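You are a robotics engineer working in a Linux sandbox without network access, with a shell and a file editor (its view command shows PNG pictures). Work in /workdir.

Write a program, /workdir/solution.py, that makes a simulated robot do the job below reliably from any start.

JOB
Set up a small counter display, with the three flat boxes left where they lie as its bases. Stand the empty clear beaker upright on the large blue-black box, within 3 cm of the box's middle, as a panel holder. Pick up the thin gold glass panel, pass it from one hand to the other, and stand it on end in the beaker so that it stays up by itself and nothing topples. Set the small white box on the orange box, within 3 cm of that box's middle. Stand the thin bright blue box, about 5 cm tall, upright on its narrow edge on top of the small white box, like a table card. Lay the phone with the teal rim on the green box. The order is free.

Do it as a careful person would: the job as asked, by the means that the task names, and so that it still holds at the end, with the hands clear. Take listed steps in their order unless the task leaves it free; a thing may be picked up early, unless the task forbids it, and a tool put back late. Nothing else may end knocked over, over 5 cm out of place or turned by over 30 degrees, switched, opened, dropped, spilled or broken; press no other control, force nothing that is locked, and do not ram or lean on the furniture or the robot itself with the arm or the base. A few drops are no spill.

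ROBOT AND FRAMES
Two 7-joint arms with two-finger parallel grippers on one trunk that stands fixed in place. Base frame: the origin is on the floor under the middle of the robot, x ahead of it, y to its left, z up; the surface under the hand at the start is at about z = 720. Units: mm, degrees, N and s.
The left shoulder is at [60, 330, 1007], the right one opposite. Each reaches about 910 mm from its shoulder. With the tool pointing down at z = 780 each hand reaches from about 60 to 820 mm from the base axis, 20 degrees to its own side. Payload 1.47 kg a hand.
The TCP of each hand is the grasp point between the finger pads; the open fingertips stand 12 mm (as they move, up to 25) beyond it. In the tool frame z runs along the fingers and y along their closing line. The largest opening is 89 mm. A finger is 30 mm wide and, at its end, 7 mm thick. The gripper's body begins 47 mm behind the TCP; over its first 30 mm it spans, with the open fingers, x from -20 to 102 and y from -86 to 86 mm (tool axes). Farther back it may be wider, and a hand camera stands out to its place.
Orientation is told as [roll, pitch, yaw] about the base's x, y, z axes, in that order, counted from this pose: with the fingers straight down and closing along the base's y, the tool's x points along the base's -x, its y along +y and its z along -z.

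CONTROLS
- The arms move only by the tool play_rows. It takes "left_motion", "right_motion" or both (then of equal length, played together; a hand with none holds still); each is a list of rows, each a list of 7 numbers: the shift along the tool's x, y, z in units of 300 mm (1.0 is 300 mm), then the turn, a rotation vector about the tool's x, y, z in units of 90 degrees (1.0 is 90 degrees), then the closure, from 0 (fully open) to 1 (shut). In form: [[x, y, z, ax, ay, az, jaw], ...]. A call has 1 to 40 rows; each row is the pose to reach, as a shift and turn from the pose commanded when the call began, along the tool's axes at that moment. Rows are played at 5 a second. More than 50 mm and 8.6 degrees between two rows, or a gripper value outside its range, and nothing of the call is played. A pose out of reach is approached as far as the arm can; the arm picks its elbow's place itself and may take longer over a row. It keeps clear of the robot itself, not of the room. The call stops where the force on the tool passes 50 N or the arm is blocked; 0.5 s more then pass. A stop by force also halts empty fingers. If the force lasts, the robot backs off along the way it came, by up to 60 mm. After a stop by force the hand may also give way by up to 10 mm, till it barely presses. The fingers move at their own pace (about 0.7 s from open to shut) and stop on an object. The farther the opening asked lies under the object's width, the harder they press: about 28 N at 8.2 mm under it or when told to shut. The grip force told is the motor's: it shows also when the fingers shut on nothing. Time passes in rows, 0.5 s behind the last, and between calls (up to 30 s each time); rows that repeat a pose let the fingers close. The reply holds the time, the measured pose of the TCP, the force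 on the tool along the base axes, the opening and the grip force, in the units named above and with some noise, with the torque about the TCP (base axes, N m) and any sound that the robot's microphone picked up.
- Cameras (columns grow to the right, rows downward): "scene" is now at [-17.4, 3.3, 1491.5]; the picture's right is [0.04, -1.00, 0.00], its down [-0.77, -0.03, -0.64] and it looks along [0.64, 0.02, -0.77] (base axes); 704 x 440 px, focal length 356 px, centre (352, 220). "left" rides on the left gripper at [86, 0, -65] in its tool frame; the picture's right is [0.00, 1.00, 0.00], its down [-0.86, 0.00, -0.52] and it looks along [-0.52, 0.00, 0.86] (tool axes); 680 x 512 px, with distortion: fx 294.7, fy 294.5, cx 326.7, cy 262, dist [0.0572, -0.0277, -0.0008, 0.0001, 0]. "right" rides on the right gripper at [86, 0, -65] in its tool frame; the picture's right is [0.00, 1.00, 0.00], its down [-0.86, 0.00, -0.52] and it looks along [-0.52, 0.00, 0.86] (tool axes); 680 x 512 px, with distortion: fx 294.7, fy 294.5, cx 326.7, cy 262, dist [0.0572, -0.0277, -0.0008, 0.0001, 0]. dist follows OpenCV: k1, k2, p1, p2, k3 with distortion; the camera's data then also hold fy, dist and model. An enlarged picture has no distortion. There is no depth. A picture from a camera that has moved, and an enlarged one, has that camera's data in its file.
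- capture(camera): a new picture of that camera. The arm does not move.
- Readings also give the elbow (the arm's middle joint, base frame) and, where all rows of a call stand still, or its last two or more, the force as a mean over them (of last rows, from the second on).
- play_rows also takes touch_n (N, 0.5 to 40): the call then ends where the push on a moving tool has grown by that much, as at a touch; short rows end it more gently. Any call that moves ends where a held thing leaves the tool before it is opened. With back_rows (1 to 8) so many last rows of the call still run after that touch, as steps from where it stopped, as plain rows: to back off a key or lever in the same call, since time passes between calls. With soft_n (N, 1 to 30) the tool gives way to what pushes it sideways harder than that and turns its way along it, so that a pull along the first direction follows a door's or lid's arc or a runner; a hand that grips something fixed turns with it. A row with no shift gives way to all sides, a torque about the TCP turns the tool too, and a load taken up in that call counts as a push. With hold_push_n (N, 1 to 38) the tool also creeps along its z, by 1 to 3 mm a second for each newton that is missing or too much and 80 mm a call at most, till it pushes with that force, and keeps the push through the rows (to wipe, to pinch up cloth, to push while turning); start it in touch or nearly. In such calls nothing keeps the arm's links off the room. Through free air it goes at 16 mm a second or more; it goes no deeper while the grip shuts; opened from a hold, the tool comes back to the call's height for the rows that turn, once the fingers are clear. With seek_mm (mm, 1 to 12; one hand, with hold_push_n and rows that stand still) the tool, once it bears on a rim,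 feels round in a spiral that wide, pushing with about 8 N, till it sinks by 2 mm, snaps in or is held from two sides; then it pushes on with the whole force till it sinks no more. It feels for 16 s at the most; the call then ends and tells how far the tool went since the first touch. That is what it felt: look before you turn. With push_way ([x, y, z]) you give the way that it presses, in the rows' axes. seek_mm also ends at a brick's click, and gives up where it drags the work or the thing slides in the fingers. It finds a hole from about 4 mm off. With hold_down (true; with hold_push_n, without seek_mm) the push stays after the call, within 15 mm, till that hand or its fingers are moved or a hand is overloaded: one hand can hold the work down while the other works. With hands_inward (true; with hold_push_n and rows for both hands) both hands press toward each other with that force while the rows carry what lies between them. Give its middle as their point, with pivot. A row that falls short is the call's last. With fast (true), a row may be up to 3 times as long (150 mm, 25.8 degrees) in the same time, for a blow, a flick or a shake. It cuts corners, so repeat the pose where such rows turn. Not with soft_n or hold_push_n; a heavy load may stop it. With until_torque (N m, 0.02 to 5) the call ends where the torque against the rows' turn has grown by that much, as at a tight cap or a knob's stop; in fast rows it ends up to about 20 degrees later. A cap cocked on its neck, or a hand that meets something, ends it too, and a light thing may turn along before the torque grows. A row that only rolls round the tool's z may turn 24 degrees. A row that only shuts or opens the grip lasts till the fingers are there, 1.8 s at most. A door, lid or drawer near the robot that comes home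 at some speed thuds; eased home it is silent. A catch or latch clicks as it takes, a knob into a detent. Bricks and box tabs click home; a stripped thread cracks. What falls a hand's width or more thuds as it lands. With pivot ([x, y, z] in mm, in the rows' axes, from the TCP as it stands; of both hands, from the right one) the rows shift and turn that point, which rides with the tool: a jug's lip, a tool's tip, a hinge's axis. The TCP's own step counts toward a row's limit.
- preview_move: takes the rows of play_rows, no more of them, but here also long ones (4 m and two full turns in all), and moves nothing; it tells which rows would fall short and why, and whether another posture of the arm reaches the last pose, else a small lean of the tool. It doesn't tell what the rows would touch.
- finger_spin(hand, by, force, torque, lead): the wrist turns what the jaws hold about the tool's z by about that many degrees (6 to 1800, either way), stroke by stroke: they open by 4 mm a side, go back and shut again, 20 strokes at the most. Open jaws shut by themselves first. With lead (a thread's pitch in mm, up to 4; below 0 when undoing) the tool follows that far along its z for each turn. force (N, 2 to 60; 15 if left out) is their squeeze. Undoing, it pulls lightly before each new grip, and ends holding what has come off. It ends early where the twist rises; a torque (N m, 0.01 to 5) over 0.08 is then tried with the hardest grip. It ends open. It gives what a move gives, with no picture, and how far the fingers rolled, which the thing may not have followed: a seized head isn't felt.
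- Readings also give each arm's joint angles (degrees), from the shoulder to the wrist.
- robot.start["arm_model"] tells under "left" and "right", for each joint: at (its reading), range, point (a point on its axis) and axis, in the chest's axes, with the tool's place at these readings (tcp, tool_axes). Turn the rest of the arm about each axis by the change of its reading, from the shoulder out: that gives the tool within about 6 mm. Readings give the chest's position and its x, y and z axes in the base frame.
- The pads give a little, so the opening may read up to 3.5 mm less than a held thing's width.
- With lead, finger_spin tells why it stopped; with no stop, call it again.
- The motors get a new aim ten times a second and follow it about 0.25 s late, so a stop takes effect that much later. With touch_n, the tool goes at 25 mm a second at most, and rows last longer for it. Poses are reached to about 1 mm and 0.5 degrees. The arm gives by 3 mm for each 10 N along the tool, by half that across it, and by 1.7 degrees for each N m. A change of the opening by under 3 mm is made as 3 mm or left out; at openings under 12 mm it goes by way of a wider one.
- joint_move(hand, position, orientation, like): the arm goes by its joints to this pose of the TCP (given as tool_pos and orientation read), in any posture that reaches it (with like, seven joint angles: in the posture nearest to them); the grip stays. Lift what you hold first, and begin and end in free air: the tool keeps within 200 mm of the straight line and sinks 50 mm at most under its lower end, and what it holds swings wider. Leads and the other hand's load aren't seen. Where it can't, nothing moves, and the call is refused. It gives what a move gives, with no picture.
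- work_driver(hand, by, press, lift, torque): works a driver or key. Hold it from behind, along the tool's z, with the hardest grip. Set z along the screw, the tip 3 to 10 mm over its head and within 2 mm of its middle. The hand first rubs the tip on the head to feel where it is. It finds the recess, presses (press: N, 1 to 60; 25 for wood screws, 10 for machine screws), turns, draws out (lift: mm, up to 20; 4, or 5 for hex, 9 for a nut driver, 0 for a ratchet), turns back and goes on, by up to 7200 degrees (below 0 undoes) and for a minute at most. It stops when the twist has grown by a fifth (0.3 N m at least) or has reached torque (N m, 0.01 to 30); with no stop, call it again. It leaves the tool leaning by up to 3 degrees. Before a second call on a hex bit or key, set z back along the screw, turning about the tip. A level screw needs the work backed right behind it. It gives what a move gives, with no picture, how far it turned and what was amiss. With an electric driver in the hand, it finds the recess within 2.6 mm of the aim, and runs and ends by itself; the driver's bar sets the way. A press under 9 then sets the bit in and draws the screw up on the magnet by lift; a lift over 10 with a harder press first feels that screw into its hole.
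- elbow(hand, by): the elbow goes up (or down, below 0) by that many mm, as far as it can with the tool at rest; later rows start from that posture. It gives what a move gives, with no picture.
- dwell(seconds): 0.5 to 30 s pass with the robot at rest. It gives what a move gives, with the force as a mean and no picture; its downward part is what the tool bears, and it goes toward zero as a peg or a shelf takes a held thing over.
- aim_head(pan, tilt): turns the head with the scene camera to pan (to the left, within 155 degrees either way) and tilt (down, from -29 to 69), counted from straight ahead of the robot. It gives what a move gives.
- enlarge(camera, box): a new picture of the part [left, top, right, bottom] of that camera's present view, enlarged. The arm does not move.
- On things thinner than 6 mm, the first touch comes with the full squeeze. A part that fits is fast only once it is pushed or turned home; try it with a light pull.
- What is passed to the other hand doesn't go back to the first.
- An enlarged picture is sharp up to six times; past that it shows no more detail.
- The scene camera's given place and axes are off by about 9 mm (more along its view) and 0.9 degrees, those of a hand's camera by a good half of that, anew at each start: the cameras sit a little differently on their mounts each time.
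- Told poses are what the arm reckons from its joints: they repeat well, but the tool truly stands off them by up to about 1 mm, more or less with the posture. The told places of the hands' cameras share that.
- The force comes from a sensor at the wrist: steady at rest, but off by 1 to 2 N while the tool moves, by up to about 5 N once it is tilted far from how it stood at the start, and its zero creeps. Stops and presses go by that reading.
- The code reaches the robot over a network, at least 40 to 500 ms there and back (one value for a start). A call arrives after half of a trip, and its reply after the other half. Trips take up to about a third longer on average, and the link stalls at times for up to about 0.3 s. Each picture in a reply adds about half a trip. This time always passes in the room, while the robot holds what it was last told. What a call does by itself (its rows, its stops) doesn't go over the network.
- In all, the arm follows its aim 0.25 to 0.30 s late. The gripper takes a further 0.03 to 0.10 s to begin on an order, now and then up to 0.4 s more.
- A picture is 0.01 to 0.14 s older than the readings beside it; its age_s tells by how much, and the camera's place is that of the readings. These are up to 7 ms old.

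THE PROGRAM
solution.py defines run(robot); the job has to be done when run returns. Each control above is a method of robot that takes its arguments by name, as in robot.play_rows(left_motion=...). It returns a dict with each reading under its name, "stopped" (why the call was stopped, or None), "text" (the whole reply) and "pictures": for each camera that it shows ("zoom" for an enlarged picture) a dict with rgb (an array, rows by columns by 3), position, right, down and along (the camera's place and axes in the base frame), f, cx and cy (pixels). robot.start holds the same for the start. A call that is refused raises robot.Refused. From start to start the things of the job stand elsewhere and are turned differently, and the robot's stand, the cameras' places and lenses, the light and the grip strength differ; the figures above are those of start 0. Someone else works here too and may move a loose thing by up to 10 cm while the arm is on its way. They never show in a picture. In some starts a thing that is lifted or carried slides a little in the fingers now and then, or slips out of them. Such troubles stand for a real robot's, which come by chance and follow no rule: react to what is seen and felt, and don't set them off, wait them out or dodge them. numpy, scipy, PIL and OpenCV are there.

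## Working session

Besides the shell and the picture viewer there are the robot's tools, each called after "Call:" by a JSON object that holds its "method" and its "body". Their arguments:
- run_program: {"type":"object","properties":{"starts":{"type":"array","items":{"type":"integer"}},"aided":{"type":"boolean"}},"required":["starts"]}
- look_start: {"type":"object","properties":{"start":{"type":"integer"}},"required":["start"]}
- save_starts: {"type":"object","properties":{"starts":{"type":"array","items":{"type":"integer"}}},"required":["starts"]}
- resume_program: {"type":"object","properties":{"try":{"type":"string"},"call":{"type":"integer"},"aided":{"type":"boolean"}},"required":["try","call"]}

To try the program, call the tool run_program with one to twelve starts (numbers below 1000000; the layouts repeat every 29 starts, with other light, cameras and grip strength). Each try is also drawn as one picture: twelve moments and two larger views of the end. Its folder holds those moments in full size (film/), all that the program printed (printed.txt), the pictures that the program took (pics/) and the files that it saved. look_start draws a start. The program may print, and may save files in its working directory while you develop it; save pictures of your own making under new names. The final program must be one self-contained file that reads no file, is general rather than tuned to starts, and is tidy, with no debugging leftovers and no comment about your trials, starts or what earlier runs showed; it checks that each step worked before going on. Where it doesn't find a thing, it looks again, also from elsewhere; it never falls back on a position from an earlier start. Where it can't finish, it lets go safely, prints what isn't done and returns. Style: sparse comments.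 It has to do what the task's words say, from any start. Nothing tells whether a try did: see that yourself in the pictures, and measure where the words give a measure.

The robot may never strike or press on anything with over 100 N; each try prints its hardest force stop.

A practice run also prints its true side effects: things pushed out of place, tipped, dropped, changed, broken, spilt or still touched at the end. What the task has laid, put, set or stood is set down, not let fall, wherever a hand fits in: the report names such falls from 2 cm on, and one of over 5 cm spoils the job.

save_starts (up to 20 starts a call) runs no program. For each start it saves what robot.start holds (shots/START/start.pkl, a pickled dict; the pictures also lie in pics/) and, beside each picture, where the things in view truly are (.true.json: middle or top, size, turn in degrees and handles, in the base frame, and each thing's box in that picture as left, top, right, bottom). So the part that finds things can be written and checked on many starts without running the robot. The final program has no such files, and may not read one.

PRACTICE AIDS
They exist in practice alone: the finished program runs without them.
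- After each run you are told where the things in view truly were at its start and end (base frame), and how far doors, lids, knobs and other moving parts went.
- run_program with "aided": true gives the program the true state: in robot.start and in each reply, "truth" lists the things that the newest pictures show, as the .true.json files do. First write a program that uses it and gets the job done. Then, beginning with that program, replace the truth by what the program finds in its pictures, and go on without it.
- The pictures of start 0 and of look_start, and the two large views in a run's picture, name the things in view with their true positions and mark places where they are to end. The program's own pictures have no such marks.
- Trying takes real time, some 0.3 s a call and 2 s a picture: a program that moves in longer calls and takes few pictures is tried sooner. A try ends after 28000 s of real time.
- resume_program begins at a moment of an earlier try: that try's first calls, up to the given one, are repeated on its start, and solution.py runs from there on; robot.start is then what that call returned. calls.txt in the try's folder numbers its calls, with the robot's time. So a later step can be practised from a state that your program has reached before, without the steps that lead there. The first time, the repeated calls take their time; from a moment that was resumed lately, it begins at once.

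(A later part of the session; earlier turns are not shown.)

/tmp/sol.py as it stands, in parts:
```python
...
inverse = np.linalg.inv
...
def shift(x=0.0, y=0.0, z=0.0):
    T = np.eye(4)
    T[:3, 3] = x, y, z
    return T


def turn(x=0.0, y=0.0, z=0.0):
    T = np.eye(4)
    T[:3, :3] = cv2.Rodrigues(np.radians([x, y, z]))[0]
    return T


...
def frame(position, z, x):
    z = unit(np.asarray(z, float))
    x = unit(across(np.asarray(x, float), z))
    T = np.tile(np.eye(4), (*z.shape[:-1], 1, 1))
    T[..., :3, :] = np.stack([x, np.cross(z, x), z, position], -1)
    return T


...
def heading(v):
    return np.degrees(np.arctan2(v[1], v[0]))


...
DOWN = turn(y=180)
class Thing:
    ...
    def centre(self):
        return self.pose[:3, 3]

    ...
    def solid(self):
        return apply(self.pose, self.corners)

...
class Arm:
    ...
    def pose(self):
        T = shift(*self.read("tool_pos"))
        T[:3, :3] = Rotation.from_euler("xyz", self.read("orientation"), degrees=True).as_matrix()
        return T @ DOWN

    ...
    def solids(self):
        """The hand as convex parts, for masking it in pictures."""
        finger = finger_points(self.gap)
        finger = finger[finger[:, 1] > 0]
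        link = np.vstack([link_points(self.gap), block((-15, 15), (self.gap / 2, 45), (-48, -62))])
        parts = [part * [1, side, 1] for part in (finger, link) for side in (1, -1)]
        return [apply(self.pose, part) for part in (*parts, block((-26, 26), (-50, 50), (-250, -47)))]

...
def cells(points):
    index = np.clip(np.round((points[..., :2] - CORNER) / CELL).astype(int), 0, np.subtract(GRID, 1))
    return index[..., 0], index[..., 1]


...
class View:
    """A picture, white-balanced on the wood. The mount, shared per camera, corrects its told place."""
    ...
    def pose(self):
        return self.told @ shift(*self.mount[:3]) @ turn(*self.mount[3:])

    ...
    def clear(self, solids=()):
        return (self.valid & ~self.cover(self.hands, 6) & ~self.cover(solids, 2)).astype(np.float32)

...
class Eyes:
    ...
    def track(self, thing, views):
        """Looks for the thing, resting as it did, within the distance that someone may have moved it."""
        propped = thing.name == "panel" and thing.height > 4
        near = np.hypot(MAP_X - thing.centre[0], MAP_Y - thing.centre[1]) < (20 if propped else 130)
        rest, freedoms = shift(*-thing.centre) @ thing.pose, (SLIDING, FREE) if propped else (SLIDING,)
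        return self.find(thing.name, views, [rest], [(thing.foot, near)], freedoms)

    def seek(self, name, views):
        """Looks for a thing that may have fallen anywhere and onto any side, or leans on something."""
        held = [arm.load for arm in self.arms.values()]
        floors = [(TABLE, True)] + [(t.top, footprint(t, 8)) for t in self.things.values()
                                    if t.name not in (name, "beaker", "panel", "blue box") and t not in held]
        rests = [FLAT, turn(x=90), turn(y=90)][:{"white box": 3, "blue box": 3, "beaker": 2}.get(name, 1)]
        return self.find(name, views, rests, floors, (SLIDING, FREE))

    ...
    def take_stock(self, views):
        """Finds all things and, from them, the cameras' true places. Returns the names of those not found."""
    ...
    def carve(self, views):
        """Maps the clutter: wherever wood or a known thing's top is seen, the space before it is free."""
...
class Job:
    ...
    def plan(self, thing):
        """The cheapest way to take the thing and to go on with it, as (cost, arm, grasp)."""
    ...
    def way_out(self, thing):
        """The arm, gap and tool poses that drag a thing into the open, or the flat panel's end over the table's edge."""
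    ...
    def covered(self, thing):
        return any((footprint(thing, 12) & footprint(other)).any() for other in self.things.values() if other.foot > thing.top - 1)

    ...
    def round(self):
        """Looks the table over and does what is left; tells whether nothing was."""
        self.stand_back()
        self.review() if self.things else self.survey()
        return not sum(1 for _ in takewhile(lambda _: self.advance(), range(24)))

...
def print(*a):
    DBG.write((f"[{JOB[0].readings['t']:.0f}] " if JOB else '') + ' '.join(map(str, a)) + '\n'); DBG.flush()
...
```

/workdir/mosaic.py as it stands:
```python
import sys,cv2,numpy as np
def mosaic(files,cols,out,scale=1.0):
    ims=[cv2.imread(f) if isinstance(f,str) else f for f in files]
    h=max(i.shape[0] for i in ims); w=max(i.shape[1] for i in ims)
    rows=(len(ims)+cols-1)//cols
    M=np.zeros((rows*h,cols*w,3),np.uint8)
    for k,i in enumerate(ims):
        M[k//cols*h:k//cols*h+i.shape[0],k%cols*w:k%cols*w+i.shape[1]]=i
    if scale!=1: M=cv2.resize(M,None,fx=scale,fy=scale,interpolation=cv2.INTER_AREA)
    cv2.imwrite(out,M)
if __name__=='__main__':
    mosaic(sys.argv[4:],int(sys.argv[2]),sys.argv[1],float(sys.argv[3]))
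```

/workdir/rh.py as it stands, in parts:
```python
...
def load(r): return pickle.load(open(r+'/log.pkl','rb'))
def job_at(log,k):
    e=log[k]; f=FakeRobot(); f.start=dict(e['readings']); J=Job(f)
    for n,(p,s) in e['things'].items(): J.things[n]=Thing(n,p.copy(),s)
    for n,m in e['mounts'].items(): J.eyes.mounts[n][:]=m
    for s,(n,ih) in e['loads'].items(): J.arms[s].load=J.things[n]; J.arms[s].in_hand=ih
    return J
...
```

```bash
cd /workdir; cat rh.py; for r in runs/0*; do f=$r/dbg.txt; [ -f $f ] || f=$r/printed.txt; if ! grep -q "scenario \[(" $f 2>/dev/null; then grep -H "slipped" $f 2>/dev/null | cut -c1-120; fi; done; ls runs | cut -c1-3 | uniq -c | tr '\n' ' '
```

```text
"""Replay helpers for the new logs."""
import pickle,glob,time,sys
for f in ('a_geom','b_arm','c_plan','d_view','e_eyes','f_job'): exec(open(f'src/{f}.py').read())
from mosaic import mosaic
cv2.setNumThreads(1)
TRUE = {"screen box": "dark box", "back cover box": "orange box", "battery box": "green box", "wipes box": "white box",
        "blue flux box": "blue box", "teal phone": "phone", "gold glass back": "panel", "clear water beaker": "beaker"}
class FakeRobot:
    def capture(s,**k):
        p=dict(s.e['picture']); p['rgb']=cv2.imdecode(p['rgb'],1); return {'pictures':{'a':p}}
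def load(r): return pickle.load(open(r+'/log.pkl','rb'))
def job_at(log,k):
    e=log[k]; f=FakeRobot(); f.start=dict(e['readings']); J=Job(f)
    for n,(p,s) in e['things'].items(): J.things[n]=Thing(n,p.copy(),s)
    for n,m in e['mounts'].items(): J.eyes.mounts[n][:]=m
    for s,(n,ih) in e['loads'].items(): J.arms[s].load=J.things[n]; J.arms[s].in_hand=ih
    return J
def view(J,e):
    J.readings.update(e['readings']); J.robot.e=e; v=J.eyes.look(e['camera']); v.entry=e; return v
def truth(e): return {TRUE.get(t['name'],t['name']):t for t in e['truth'] or []}
def survey_views(J,log): return [view(J,e) for e in log if e['tag'].startswith('survey') and (e['camera']!='scene' or e['box'])]
def draw(view,sightings,scale=1):
    im=np.clip(view.rgb,0,255).astype(np.uint8)[...,::-1].copy(); m=view.clear()<.5; im[m]//=2; im[m,0]+=60
    im=cv2.resize(im,None,fx=scale,fy=scale,interpolation=cv2.INTER_CUBIC)
    for s in sightings:
        if s.view is not view: continue
        px=view.project(apply(s.thing.pose,s.points))[0]
        for p,q,w,v in zip(px,s.targets,s.weights,s.visible):
            cv2.circle(im,tuple(np.round((p+.5)*scale-.5).astype(int)),1,(255,0,255) if v else (255,255,0),-1)
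            if w>.3: cv2.circle(im,tuple(np.round((q+.5)*scale-.5).astype(int)),1,(0,0,255),-1)
    return im
def sight(J,v,t,r=3): return draw(v,[Sighting(v,t,r,J.eyes.unblocked(v,t))] if v.shows(t.solid()) else [])
runs/015_start19/dbg.txt:[289] Setback: the phone slipped out of the right hand
runs/015_start24/dbg.txt:[276] Setback: the phone slipped out of the left hand
runs/015_start5/dbg.txt:[143] Setback: the phone slipped out of the right hand
runs/016_start140/dbg.txt:[174] Setback: the blue box slipped out of the left hand
runs/016_start142/dbg.txt:[126] Setback: the phone slipped out of the right hand
runs/016_start142/dbg.txt:[269] Setback: the blue box slipped out of the left hand
runs/022_start203/printed.txt:Setback: the blue box slipped out of the left hand
runs/023_start213/printed.txt:Setback: the panel slipped out of the right hand
runs/023_start213/printed.txt:Setback: the phone slipped out of the right hand
runs/023_start223/printed.txt:Setback: the blue box slipped out of the left hand
runs/024_start223/dbg.txt:[130] Setback: the phone slipped out of the left hand
runs/024_start226/dbg.txt:[145] Setback: the blue box slipped out of the left hand
      1 003       1 004       1 005       1 006       1 007       1 008       1 009       1 010       1 011       6 012       1 013      12 014      12 015      12 016      12 017      12 018      12 019      12 020      12 021      12 022      12 023       8 024 
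```

```bash
cd /workdir; cat > rp.py <<'EOF'
"""Replay from the pics folder of a final-build run (no readings): hand poses come from the camera poses."""
from rh import *
import json
from PIL import Image
MOUNT=frame([86,0,-65],[-0.52,0,0.86],[0,1,0])
def pic(run,n):
    f=glob.glob(f'runs/{run}/pics/{n:03d}_*.png')[0]; p=json.load(open(f[:-3]+'json')); p['rgb']=np.array(Image.open(f).convert('RGB'))
    cam=f.split('_')[-1][:-4]; return ('scene' if cam=='zoom' else cam),p
def pview(J,run,n):
    cam,p=pic(run,n)
    for side in J.arms:
        T=frame(p['position'],p['along'],p['right'])@inverse(MOUNT) if side==cam else shift(360,J.arms[side].sign*500,1050)@turn(z=J.arms[side].sign*270)@DOWN
        J.readings[side+'_tool_pos']=T[:3,3].tolist(); J.readings[side+'_orientation']=Rotation.from_matrix((T@DOWN)[:3,:3]).as_euler('xyz',degrees=True).tolist()
    hands=[s for a in J.arms.values() for s in a.solids()]
    return View(p,J.eyes.mounts[cam],hands,[t.solid() for t in J.things.values()])
def show(t): return f"{t.name} {t.centre.round(1).tolist()} yaw {heading(t.pose[:3,0]):.0f} tilt {np.degrees(np.arccos(min(abs(t.pose[2,2]),1))):.1f} foot {t.foot:.1f}"
EOF
cat > t_213.py <<'EOF'
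from rp import *
run='023_start213'
log=load('runs/024_start213'); J=job_at(log,0)
views=[pview(J,run,n) for n in (8,11,13,16,21,23,26,28,36,37)]
print(J.eyes.take_stock(views)); J.eyes.carve(views)
for t in J.things.values(): print(show(t))
T=J.things
T['beaker'].pose=shift(541,-74,812.5); T['white box'].pose=shift(486,150,758)@turn(z=97); T['blue box'].pose=shift(486,149,796)@turn(z=97)
del T['panel']
J.panel_arms=[J.arms['right']]
V=[pview(J,run,n) for n in (126,129,131,133,139,141,144,146,151,152)]
print(J.eyes.track(T['phone'],V),show(T['phone']))
print(J.eyes.seek('panel',V)); print(show(T['panel']) if 'panel' in T else None)
for n in ('phone','panel'):
    if n in T: print(n,'covered',J.covered(T[n]),J.plan(T[n])[:2])
pickle.dump(({n:(t.pose,t.size) for n,t in T.items()},J.eyes.clutter,J.eyes.bare,J.eyes.edge),open('/tmp/s213a.pkl','wb'))
V=[pview(J,run,n) for n in (199,201,204,206,213,215,217,219,225,226)]
del T['phone']
print(J.eyes.seek('panel',V),J.eyes.seek('phone',V)); print([show(T[n]) for n in ('panel','phone')])
T['phone'].pose=shift(571,-375,746)@turn(z=-103)
t0=time.time(); print(J.plan(T['panel'])[:2], J.way_out(T['panel']) is not None, time.time()-t0)
pickle.dump(({n:(t.pose,t.size) for n,t in T.items()},J.eyes.clutter,J.eyes.bare,J.eyes.edge),open('/tmp/s213b.pkl','wb'))
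im=np.dstack([J.eyes.bare*120]*3).astype(np.uint8); im[J.eyes.clutter>0]=(0,0,200)
for t in T.values(): cv2.polylines(im,[cv2.convexHull(np.stack(cells(t.solid())[::-1],1).astype(np.int32))],True,(0,255,0))
cv2.imwrite('v/m.png',cv2.resize(im[::-1,::-1],None,fx=3,fy=3,interpolation=cv2.INTER_NEAREST))
EOF
python3 t_213.py 2>&1 | cut -c1-200
```

```text
[]
panel [781.1, -149.7, 817.0] yaw 0 tilt 0.0 foot 816.0
stand [781.1, -149.7, 768.0] yaw 0 tilt 0.0 foot 720.0
dark box [540.2, -75.2, 737.5] yaw -37 tilt 0.0 foot 720.0
orange box [485.0, 150.3, 732.5] yaw 7 tilt 0.0 foot 720.0
green box [572.1, -376.2, 731.0] yaw 77 tilt 0.0 foot 720.0
blue box [712.2, 319.6, 745.0] yaw 85 tilt 0.0 foot 720.0
white box [699.7, 115.8, 733.0] yaw 86 tilt 0.0 foot 720.0
phone [722.2, -18.5, 724.0] yaw -16 tilt 0.0 foot 720.0
beaker [540.8, -251.0, 777.5] yaw 0 tilt 0.0 foot 720.0
True phone [721.9, -18.5, 724.0] yaw -16 tilt 0.0 foot 720.0
True
panel [725.6, -49.8, 729.0] yaw 39 tilt 0.0 foot 728.0
phone covered True (np.float64(19.513857039236278), <rh.Arm object at 0x7f57f4842ad0>)
panel covered False (inf, None)
True True
['panel [652.5, -141.3, 722.2] yaw 67 tilt 1.6 foot 719.9', 'phone [716.2, -5.2, 722.7] yaw 1 tilt 1.7 foot 717.4']
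(inf, None) True 5.103342771530151
```

```bash
cd /workdir; cat > t_213b.py <<'EOF'
from rp import *
run='023_start213'
log=load('runs/024_start213'); J=job_at(log,20)
def restore(f):
    th,J.eyes.clutter,J.eyes.bare,J.eyes.edge=pickle.load(open(f,'rb')); J.things.clear()
    for n,(p,s) in th.items(): J.things[n]=Thing(n,p,s)
    for a in J.arms.values(): a.load=None
restore('/tmp/s213a.pkl'); T=J.things
print(J.eyes.track(T['panel'],[pview(J,run,n) for n in (194,195,196,197)]),show(T['panel']))
restore('/tmp/s213a.pkl')
print(J.eyes.track(T['panel'],[pview(J,run,n) for n in (199,201,204,206,213,215,217,219,225,226)]),show(T['panel']))
EOF
python3 t_213b.py | cut -c1-200; for r in runs/020_* runs/021_*; do echo "== $r $(grep -m1 scenario $r/dbg.txt)"; grep -E "Setback|Not |Traceback|< seek.*panel|way_out|truth panel" $r/dbg.txt | cut -c1-150 | awk '!s[$0]++' | tail -n 9; done
```

```text
True panel [646.7, -140.2, 729.0] yaw 67 tilt 0.0 foot 728.0
False panel [725.6, -49.8, 729.0] yaw 39 tilt 0.0 foot 728.0
== runs/020_start0 [0] scenario [('panel', False, 'bare', 0, 110)]
[186]       truth panel ([553.0, -112.0, 721.0], -155.0, 0) [720.0, 722.0]
[247]   < seek True panel [554.4, -111.7, 721.0] yaw -66 tilt 0 ERR [1.4, 0.3, 0.0] cpu 2.9
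[268] Setback: the phone slipped out of the right hand
[365]   < way_out panel ('right', 44, array([ 368., -200.,  721.]), (np.float64(209.49920301640694), np.float64(24.596200579553127))) cpu 1.5
[389]       truth panel ([366.0, -202.0, 721.0], -180.0, 0) [720.0, 722.0]
[414]       truth panel ([541.0, -75.0, 878.0], -91.0, 43) [826.0, 930.0]
[440]       truth panel ([503.0, 11.0, 972.0], 151.0, 90) [897.0, 1047.0]
[440]       truth panel ([503.0, 11.0, 972.0], 152.0, 91) [897.0, 1047.0]
[459]       truth panel ([505.0, 11.0, 857.0], 150.0, 90) [782.0, 932.0]
== runs/020_start12 [0] scenario [('beaker', 0, 'bare', 55, 100)]
[91] Setback: injected drop
[300] Setback: the panel slipped out of the right hand
[307]       truth panel ([732.0, -51.0, 816.0], 95.0, 0) [815.0, 817.0]
[359]   < seek True panel [732.7, -51.4, 816.0] yaw 5 tilt 0 ERR [0.7, -0.4, -0.0] cpu 2.4
[386]       truth panel ([540.0, -147.0, 879.0], 90.0, 43) [827.0, 930.0]
[404]       truth panel ([523.0, 17.0, 970.0], 134.0, 90) [895.0, 1045.0]
[404]       truth panel ([523.0, 17.0, 970.0], 129.0, 90) [895.0, 1045.0]
[424]       truth panel ([523.0, 15.0, 857.0], -175.0, 90) [782.0, 932.0]
== runs/020_start15 [0] scenario [('panel', False, 'route', 0.4, 0)]
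[233] Setback: the panel slipped out of the right hand
[239]       truth panel ([650.0, -84.0, 721.0], 77.0, 0) [720.0, 722.0]
[294]   < seek True panel [649.5, -84.8, 721.0] yaw -13 tilt 0 ERR [-0.5, -0.8, 0.0] cpu 2.3
[294]   < way_out panel ('right', 44, array([ 416., -160.,  721.]), (np.float64(245.2920024841069), np.float64(77.07530460894424))) cpu 1.6
[318] Setback: the right arm stopped: it fell short
[324]       truth panel ([417.0, -160.0, 721.0], 1.0, 0) [720.0, 722.0]
[350]       truth panel ([540.0, -75.0, 880.0], 91.0, 45) [827.0, 934.0]
[370]       truth panel ([512.0, 35.0, 970.0], 80.0, 89) [895.0, 1044.0]
[389]       truth panel ([513.0, 33.0, 857.0], 46.0, 90) [782.0, 932.0]
== runs/020_start17 [0] scenario [('panel', False, 'route', 0.25, 0)]
[839]   < seek False panel [419.9, -119.7, 722.6] yaw -89 tilt 0 ERR [403.9, 245.3, 721.6] cpu 2.1
[895]   < seek False panel [419.9, -119.7, 722.6] yaw -89 tilt 0 ERR [403.9, 245.3, 721.6] cpu 1.9
[903] Setback: the panel is not where it was
[970]   < seek False panel [419.9, -119.7, 722.6] yaw -89 tilt 0 ERR [403.9, 245.3, 721.6] cpu 2.1
[1027]   < seek False panel [419.9, -119.7, 722.6] yaw -89 tilt 0 ERR [403.9, 245.3, 721.6] cpu 1.9
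[1034] Setback: the panel is not where it was
[1101]   < seek False panel [419.9, -119.7, 722.6] yaw -89 tilt 0 ERR [403.9, 245.3, 721.6] cpu 2.0
[1158]   < seek False panel [419.9, -119.7, 722.6] yaw -89 tilt 0 ERR [403.9, 245.3, 721.6] cpu 1.8
[1158] Not done: the panel is not in its place at the beaker.
== runs/020_start2 [0] scenario [('panel', True, 'bare', 0, 130)]
[366]   < way_out panel ('left', 14, array([ 527., -125.,  742.]), (np.float64(69.99999999999999), np.float64(0.0))) 
[407]       truth panel ([530.0, -114.0, 721.0], 84.0, 0) [720.0, 722.0]
[420] Setback: the panel is not where it was
[444] Setback: the panel is not where it was
[468] Setback: the panel is not where it was
[492] Setback: the panel is not where it was
[517] Setback: the panel is not where it was
[542] Setback: the panel is not where it was
[555] Not done: the panel is not in its place at the beaker.
== runs/020_start21 [0] scenario [('panel', True, 'route', 0.3, 0)]
[364]   < way_out panel ('left', 44, array([ 324., -160.,  721.]), (np.float64(303.25204262745865), np.float64(68.2826459403224))) cpu 7.0
[409]       truth panel ([324.0, -158.0, 720.0], -180.0, 179) [718.0, 723.0]
[416] Setback: the left arm stopped: it fell short
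[432] Setback: the left arm stopped: it fell short
[448] Setback: the left arm stopped: it fell short
[464] Setback: the left arm stopped: it fell short
[481] Setback: the left arm stopped: it fell short
[496] Setback: the left arm stopped: it fell short
[505] Not done: the panel is not in its place at the beaker.
== runs/020_start23 [0] scenario [('panel', False, 'route', 0.6, 0), ('panel', False, 'route', 0.7, 0)]
[296]   < way_out panel ('right', 44, array([ 280., -200.,  721.]), (np.float64(303.43594642691806), np.float64(112.63987500818311))) 
[323]       truth panel ([284.0, -201.0, 721.0], 5.0, 0) [720.0, 722.0]
[334] Setback: a finger met something on its way around the panel
[352] Setback: a finger met something on its way around the panel
[370] Setback: a finger met something on its way around the panel
[388] Setback: a finger met something on its way around the panel
[405] Setback: a finger met something on its way around the panel
[423] Setback: a finger met something on its way around the panel
[430] Not done: the panel is not in its place at the beaker.
== runs/020_start25 [0] scenario [('blue box', 0, 'route', 0.7, 0)]
[177] Setback: the white box is no longer between the fingers
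[241] Setback: the blue box slipped out of the left hand
[374]       truth panel ([420.0, 0.0, 882.0], 91.0, 45) [828.0, 936.0]
[394]       truth panel ([440.0, 106.0, 972.0], -82.0, 91) [898.0, 1047.0]
[414]       truth panel ([440.0, 105.0, 857.0], 73.0, 90) [783.0, 932.0]
== runs/020_start27 [0] scenario [('white box', 0, 'bare', 40, 80)]
[155] Setback: injected drop
[324]       truth panel ([420.0, -149.0, 878.0], 90.0, 30) [839.0, 917.0]
[342]       truth panel ([505.0, -8.0, 970.0], -175.0, 90) [896.0, 1045.0]
[342]       truth panel ([505.0, -7.0, 970.0], -179.0, 90) [896.0, 1045.0]
[361]       truth panel ([505.0, -7.0, 857.0], 26.0, 90) [782.0, 932.0]
== runs/020_start3 [0] scenario [('panel', False, 'route', 0.6, 0), ('panel', False, 'route', 0.7, 0)]
[123] Setback: a finger met something on its way around the phone
[247] Setback: the panel slipped out of the right hand
[255]       truth panel ([523.0, -121.0, 721.0], 93.0, 180) [719.0, 722.0]
[317]   < seek True panel [521.4, -120.9, 721.0] yaw 3 tilt 0 ERR [-1.6, 0.1, 0.0] cpu 2.5
[317]   < way_out panel ('right', 44, array([ 276., -160.,  721.]), (np.float64(235.6573599199705), np.float64(92.87094510276975))) cpu 2.0
[350]       truth panel ([281.0, -169.0, 720.0], 4.0, 180) [719.0, 721.0]
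[388]       truth panel ([540.0, -147.0, 881.0], 90.0, 135) [827.0, 934.0]
[409]       truth panel ([313.0, 65.0, 970.0], -102.0, 90) [895.0, 1045.0]
[429]       truth panel ([311.0, 64.0, 857.0], 29.0, 89) [782.0, 932.0]
== runs/020_start5 [0] scenario [('blue box', 0, 'bare', 35, 70)]
[213] Setback: injected drop
[347]       truth panel ([480.0, -150.0, 881.0], 71.0, 31) [842.0, 920.0]
[371]       truth panel ([497.0, 1.0, 972.0], -87.0, 91) [897.0, 1047.0]
[392]       truth panel ([498.0, 1.0, 857.0], 124.0, 90) [782.0, 932.0]
== runs/020_start9 [0] scenario [('panel', True, 'route', 0.12, 0)]
[287] Setback: the panel slipped out of the left hand
[295]       truth panel ([525.0, -137.0, 721.0], 14.0, 0) [720.0, 722.0]
[358]   < seek True panel [525.8, -138.8, 721.0] yaw -76 tilt 0 ERR [0.8, -1.8, 0.0] cpu 2.5
[358]   < way_out panel ('left', 44, array([ 416., -160.,  721.]), (np.float64(111.78341953113234), np.float64(13.892644960420979))) cpu 1.8
[388] Setback: the left arm stopped: it fell short
[401]       truth panel ([416.0, -157.0, 721.0], 0.0, 0) [720.0, 722.0]
[427]       truth panel ([562.0, 40.0, 970.0], 133.0, 90) [895.0, 1045.0]
[427]       truth panel ([562.0, 39.0, 970.0], 124.0, 90) [896.0, 1045.0]
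[447]       truth panel ([563.0, 43.0, 857.0], -144.0, 91) [782.0, 932.0]
== runs/021_start14 [0] scenario [('panel', True, 'route', 0.1, 0)]
[317]   < seek True panel [673.5, 157.5, 722.9] yaw -80 tilt 1 ERR [0.5, -0.5, 1.9] cpu 2.1
[336] Setback: the phone is no longer between the fingers
[404]   < way_out panel ('left', 44, array([372., -40., 723.]), (np.float64(363.33139154123916), np.float64(9.641106924087207))) cpu 1.7
[448]       truth panel ([372.0, -40.0, 720.0], 0.0, 180) [719.0, 721.0]
[469]       truth panel ([442.0, 132.0, 907.0], 89.0, 180) [906.0, 909.0]
[478]       truth panel ([442.0, 131.0, 870.0], 90.0, 180) [869.0, 871.0]
[503]       truth panel ([440.0, 133.0, 970.0], 114.0, 90) [895.0, 1045.0]
[503]       truth panel ([440.0, 133.0, 970.0], 113.0, 90) [895.0, 1045.0]
[526]       truth panel ([440.0, 134.0, 857.0], -83.0, 90) [782.0, 932.0]
== runs/021_start17 [0] scenario [('panel', False, 'route', 0.25, 0)]
[239] Setback: the panel slipped out of the right hand
[245]       truth panel ([667.0, -56.0, 721.0], 81.0, 180) [719.0, 722.0]
[307]   < seek True panel [667.4, -55.7, 721.0] yaw -8 tilt 0 ERR [0.4, 0.3, 0.0] cpu 2.1
[307]   < way_out panel ('right', 44, array([ 420., -160.,  721.]), (np.float64(257.99214234844055), np.float64(81.74082702686516))) 
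[341]       truth panel ([423.0, -162.0, 720.0], 3.0, 180) [719.0, 721.0]
[368]       truth panel ([476.0, -74.0, 880.0], 95.0, 135) [824.0, 935.0]
[392]       truth panel ([509.0, 7.0, 972.0], -173.0, 90) [898.0, 1047.0]
[413]       truth panel ([511.0, 5.0, 857.0], -79.0, 90) [782.0, 932.0]
== runs/021_start2 [0] scenario [('panel', True, 'bare', 0, 130)]
[367]   < seek True panel [556.9, -68.2, 721.0] yaw -41 tilt 0 ERR [0.9, -0.2, 0.0] cpu 2.1
[367]   < way_out panel ('left', 44, array([420., -80., 721.]), (np.float64(130.43650999361097), np.float64(49.375635577534496))) cpu 1.5
[401]       truth panel ([423.0, -81.0, 721.0], 12.0, 0) [720.0, 722.0]
[401]   < way_out panel ('left', 44, array([420., -80., 721.]), (np.float64(5.224943565759586), np.float64(12.337148201056662))) cpu 1.6
[440]       truth panel ([419.0, -80.0, 721.0], 4.0, 0) [720.0, 722.0]
[464]       truth panel ([504.0, 89.0, 911.0], 92.0, 0) [910.0, 913.0]
[473]       truth panel ([505.0, 89.0, 871.0], 92.0, 0) [870.0, 872.0]
[493]       truth panel ([506.0, 91.0, 969.0], 148.0, 90) [894.0, 1043.0]
[514]       truth panel ([500.0, 90.0, 863.0], 20.0, 89) [788.0, 938.0]
== runs/021_start21 [0] scenario [('panel', True, 'route', 0.3, 0)]
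[282]       truth panel ([637.0, 129.0, 721.0], 25.0, 0) [720.0, 722.0]
[337]   < seek True panel [637.5, 128.6, 721.0] yaw -66 tilt 0 ERR [0.5, -0.4, 0.0] cpu 2.1
[337]   < way_out panel ('left', 44, array([ 328., -160.,  721.]), (np.float64(366.01261992490254), np.float64(155.51791345328144))) 
[370]       truth panel ([329.0, -160.0, 721.0], 180.0, 0) [720.0, 722.0]
[399]       truth panel ([361.0, 15.0, 910.0], -90.0, 0) [909.0, 912.0]
[407]       truth panel ([360.0, 15.0, 871.0], -90.0, 0) [870.0, 872.0]
[428]       truth panel ([360.0, 15.0, 969.0], 125.0, 90) [895.0, 1044.0]
[428]       truth panel ([360.0, 15.0, 969.0], 129.0, 90) [895.0, 1044.0]
[448]       truth panel ([357.0, 17.0, 857.0], -24.0, 90) [782.0, 932.0]
== runs/021_start23 [0] scenario [('panel', False, 'route', 0.6, 0)]
[465]       truth panel ([331.0, -20.0, 971.0], 2.0, 92) [896.0, 1045.0]
[483]       truth panel ([330.0, -18.0, 857.0], -172.0, 86) [783.0, 932.0]
[483] Setback: the panel did not stay where it was set
[553] Setback: the panel is not where it was
[627] Setback: the panel is not where it was
[706] Setback: the panel is not where it was
[770]   < seek False panel [344.6, 115.0, 863.0] yaw -90 tilt 90 ERR [14.6, 133.0, 6.0] cpu 2.0
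[825]   < seek False panel [344.6, 115.0, 863.0] yaw -90 tilt 90 ERR [14.6, 133.0, 6.0] cpu 1.9
[825] Not done: the panel is not in its place at the beaker.
== runs/021_start30 [0] scenario [('panel', False, 'route', 0.05, 0)]
[255] Setback: the panel slipped out of the right hand
[266]       truth panel ([724.0, -24.0, 816.0], 87.0, 0) [815.0, 817.0]
[326]   < seek True panel [723.2, -24.9, 816.7] yaw -3 tilt 0 ERR [-0.8, -0.9, 0.7] cpu 1.9
[358]       truth panel ([540.0, 76.0, 879.0], 90.0, 30) [840.0, 918.0]
[385]       truth panel ([426.0, 108.0, 970.0], 80.0, 91) [895.0, 1045.0]
[385]       truth panel ([426.0, 108.0, 970.0], 81.0, 91) [895.0, 1045.0]
[405]       truth panel ([426.0, 106.0, 857.0], -159.0, 90) [782.0, 932.0]
== runs/021_start32 [0] scenario [('panel', True, 'route', 0.5, 0)]
[231]       truth panel ([540.0, -150.0, 880.0], 91.0, 45) [826.0, 934.0]
[253] Setback: the panel slipped out of the left hand
[258]       truth panel ([399.0, 25.0, 742.0], -138.0, 18) [719.0, 766.0]
[316]   < seek True panel [399.1, 23.4, 743.1] yaw -50 tilt 20 ERR [0.1, -1.6, 1.1] cpu 2.2
[316] Not done: the panel is not in its place at the beaker.
== runs/021_start33 [0] scenario [('panel', False, 'route', 0.15, 0)]
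[192] Setback: the panel slipped out of the right hand
[199]       truth panel ([609.0, -104.0, 721.0], 177.0, 180) [719.0, 722.0]
[261]   < seek True panel [608.3, -103.8, 722.9] yaw 87 tilt 1 ERR [-0.7, 0.2, 1.9] cpu 1.9
[294]   < way_out panel ('right', 44, array([ 372., -160.,  723.]), (np.float64(241.61796952640393), np.float64(3.1448019708409753))) 
[323]       truth panel ([372.0, -157.0, 720.0], 180.0, 179) [718.0, 723.0]
[349]       truth panel ([539.0, -149.0, 877.0], -89.0, 135) [822.0, 931.0]
[373]       truth panel ([496.0, 15.0, 972.0], -12.0, 89) [898.0, 1047.0]
[373]       truth panel ([496.0, 15.0, 972.0], -13.0, 89) [897.0, 1047.0]
[393]       truth panel ([495.0, 17.0, 857.0], 12.0, 89) [782.0, 932.0]
== runs/021_start35 [0] scenario [('panel', True, 'route', 0.75, 0)]
[364]       truth panel ([721.0, 81.0, 721.0], -132.0, 0) [720.0, 722.0]
[364]   < way_out panel ('right', 14, array([746., 120., 721.]), (np.float64(45.0), np.float64(0.0))) 
[394]       truth panel ([747.0, 120.0, 721.0], -132.0, 0) [720.0, 722.0]
[394]   < way_out panel ('right', 14, array([741., 164., 721.]), (np.float64(44.99999999999998), np.float64(0.0))) 
[425]       truth panel ([740.0, 166.0, 721.0], -132.0, 0) [720.0, 722.0]
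[425]   < way_out panel ('right', 14, array([751., 122., 721.]), (np.float64(45.0), np.float64(0.0))) 
[454]       truth panel ([752.0, 125.0, 721.0], -132.0, 0) [720.0, 722.0]
[454]   < way_out panel None 
[454] Not done: the panel is not in its place at the beaker.
== runs/021_start36 [0] scenario [('panel', False, 'route', 0.85, 0)]
[362]   < way_out panel ('right', 44, array([ 420., -160.,  721.]), (np.float64(39.966818101762236), np.float64(90.05303605106161))) cpu 1.9
[397]       truth panel ([416.0, -148.0, 721.0], 160.0, 0) [720.0, 722.0]
[397]   < way_out panel ('right', 44, array([ 420., -160.,  721.]), (np.float64(3.0135955348130445), np.float64(20.11090383807426))) cpu 1.9
[427]       truth panel ([416.0, -153.0, 721.0], 163.0, 0) [720.0, 722.0]
[427]   < way_out panel ('right', 44, array([ 420., -160.,  721.]), (np.float64(5.0411566114415525), np.float64(16.59368689681681))) cpu 2.0
[456]       truth panel ([417.0, -154.0, 721.0], 169.0, 0) [720.0, 722.0]
[487]       truth panel ([540.0, -147.0, 877.0], -90.0, 41) [827.0, 926.0]
[513]       truth panel ([571.0, 61.0, 967.0], -136.0, 93) [893.0, 1042.0]
[532]       truth panel ([574.0, 65.0, 857.0], -175.0, 91) [782.0, 932.0]
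== runs/021_start37 [0] scenario [('panel', True, 'route', 0.95, 0)]
[270]   < seek True panel [654.2, -126.3, 721.0] yaw -16 tilt 0 ERR [1.2, 0.7, 0.0] cpu 2.1
[315]   < way_out panel ('right', 44, array([420., -80., 721.]), (np.float64(209.42127443800882), np.float64(73.70820929569396))) cpu 1.9
[349]       truth panel ([419.0, -80.0, 721.0], 1.0, 0) [720.0, 722.0]
[375]       truth panel ([541.0, -150.0, 876.0], 89.0, 42) [824.0, 927.0]
[405] Setback: the panel slipped out of the left hand
[410]       truth panel ([487.0, 94.0, 856.0], -60.0, 92) [782.0, 931.0]
[465]   < seek False panel cpu 1.8
[516]   < seek False panel cpu 1.8
[516] Not done: the panel is not in its place at the beaker.
== runs/021_start39 [0] scenario [('panel', False, 'route', 0.5, 0)]
[301]   < way_out panel ('right', 14, array([635., 117., 726.]), (np.float64(45.00000000000001), np.float64(0.0))) 
[334]       truth panel ([638.0, 118.0, 721.0], 123.0, 0) [720.0, 722.0]
[334]   < way_out panel ('right', 14, array([627., 162., 726.]), (np.float64(44.99999999999997), np.float64(0.0))) 
[366]       truth panel ([629.0, 165.0, 721.0], 123.0, 0) [720.0, 722.0]
[366]   < way_out panel ('right', 14, array([668., 149., 726.]), (np.float64(45.00000000000006), np.float64(0.0))) 
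[384]   < way_out panel ('right', 14, array([668., 149., 726.]), (np.float64(44.99999999999995), np.float64(0.0))) 
[402]   < way_out panel ('right', 14, array([668., 149., 726.]), (np.float64(44.99999999999995), np.float64(0.0))) 
[420]   < way_out panel ('right', 14, array([668., 149., 726.]), (np.float64(44.99999999999995), np.float64(1.2074182697257333e-06))) 
[438] Not done: the panel is not in its place at the beaker.
```

```bash
cd /workdir; cat t_edge.py; echo ----; cat t_lean.py; echo ----; cat t_low.py; echo ---; cat ed.py; cat fakeall.sh; nproc
```

```text
from rh import *
out=[]
for r in sorted(glob.glob('runs/01[69]_*')):
    log=load(r); k0=max(k for k,e in enumerate(log) if e['tag'].startswith('survey'))+1
    J=job_at(log,k0); J.eyes.carve(survey_views(J,log)); b=J.eyes.bare
    cols=b[:,abs(MAP_Y[0])<350]; first=MAP_X[cols.argmax(0),0]
    px=round(J.things['stand'].centre[0],-1)
    out.append(f"{r[5:].replace('start','')}: {np.percentile(first,[5,25,50,75])-px}")
print('\n'.join(out))
v=view(J,log[0]); 
----
from rr import *
def tilt(t): return round(float(np.degrees(np.arccos(abs(t.pose[2,2])))))
for run,name,w in (('018_start13','phone',1),('018_start11','phone',0),('018_start5','blue box',0),('018_start9','white box',0),('018_start19','phone',0),('017_start13','phone',0),('018_start8','blue box',0)):
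    J,views,T,g=after_drop(run,w); J.eyes.seek(name,views); t=J.things[name]
    t0=time.time(); c,arm,gr=J.plan(t); t1=time.time(); w=J.way_out(t)
    print(run,name,t.centre.round(),tilt(t),'plan',round(c,1),arm and arm.side,gr and (gr.pose[:3,2].round(2),gr.width,gr.on_floor),f'{t1-t0:.1f}s','drag',round(w[0],1),w[1] and (w[1].side,w[3].round()),f'{time.time()-t1:.1f}s')
----
from rh import *
import collections
res=collections.defaultdict(list)
def wood_share(v,t):
    inside=cv2.erode(v.cover([t.solid()]).astype(np.float32),disc(8))*v.clear()
    return float((inside*v.look("wood")).sum()/(inside.sum()+200))
for r in sorted(glob.glob('runs/01[5-8]_*')):
    try: log=load(r)
    except Exception: continue
    for k,e in enumerate(log):
        if e['camera']!='scene' and e['camera'] in e['loads'] and 'set_down' in e['tag']:
            J=job_at(log,k); v=view(J,e); t=J.arms[e['camera']].load
            res['held '+t.name].append((wood_share(v,t),r[5:],k))
        if e['camera']!='scene' and e['tag'].startswith('pick_up'):
            J=job_at(log,k); v=view(J,e); P=J.arms[e['camera']].pose[:3,3]
            t=min([t for t in J.things.values() if t.name in GOALS],key=lambda t:norm(t.centre[:2]-P[:2]))
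            res['hover '+t.name].append((wood_share(v,t),r[5:],k))
            res['off25 '+t.name].append((min(wood_share(v,Thing(t.name,t.pose@shift(0,d))) for d in (-25,25)),r[5:],k))
for n,l in sorted(res.items()):
    l.sort(); a=np.array([x[0] for x in l])
    print(n,len(l),np.percentile(a,[0,10,50,80,90,100]).round(2),[(round(x[0],2),)+x[1:] for x in l[-5:]] if n[0]=='h' else '')
---
def sub(f, a, b):
    f='src/'+f; s = open(f).read(); assert s.count(a) == 1, (f, a, s.count(a)); open(f, 'w').write(s.replace(a, b))
for n in "$@"; do echo -n "$n: "; python3 fake.py $n 2>&1 | grep -v "^== \|^cpu" | cut -c1-150 | head -3 | tr '\n' ' '; grep -h "pick\|TROUBLE\|handover" dbg.txt | sed 's/\[[0-9]*\] //; s/pick //; s/ cost//; s/ own.*//; s/\(handover [0-9.]\{3\}\).*/\1/' | tr '\n' ';'; echo; done
2
```

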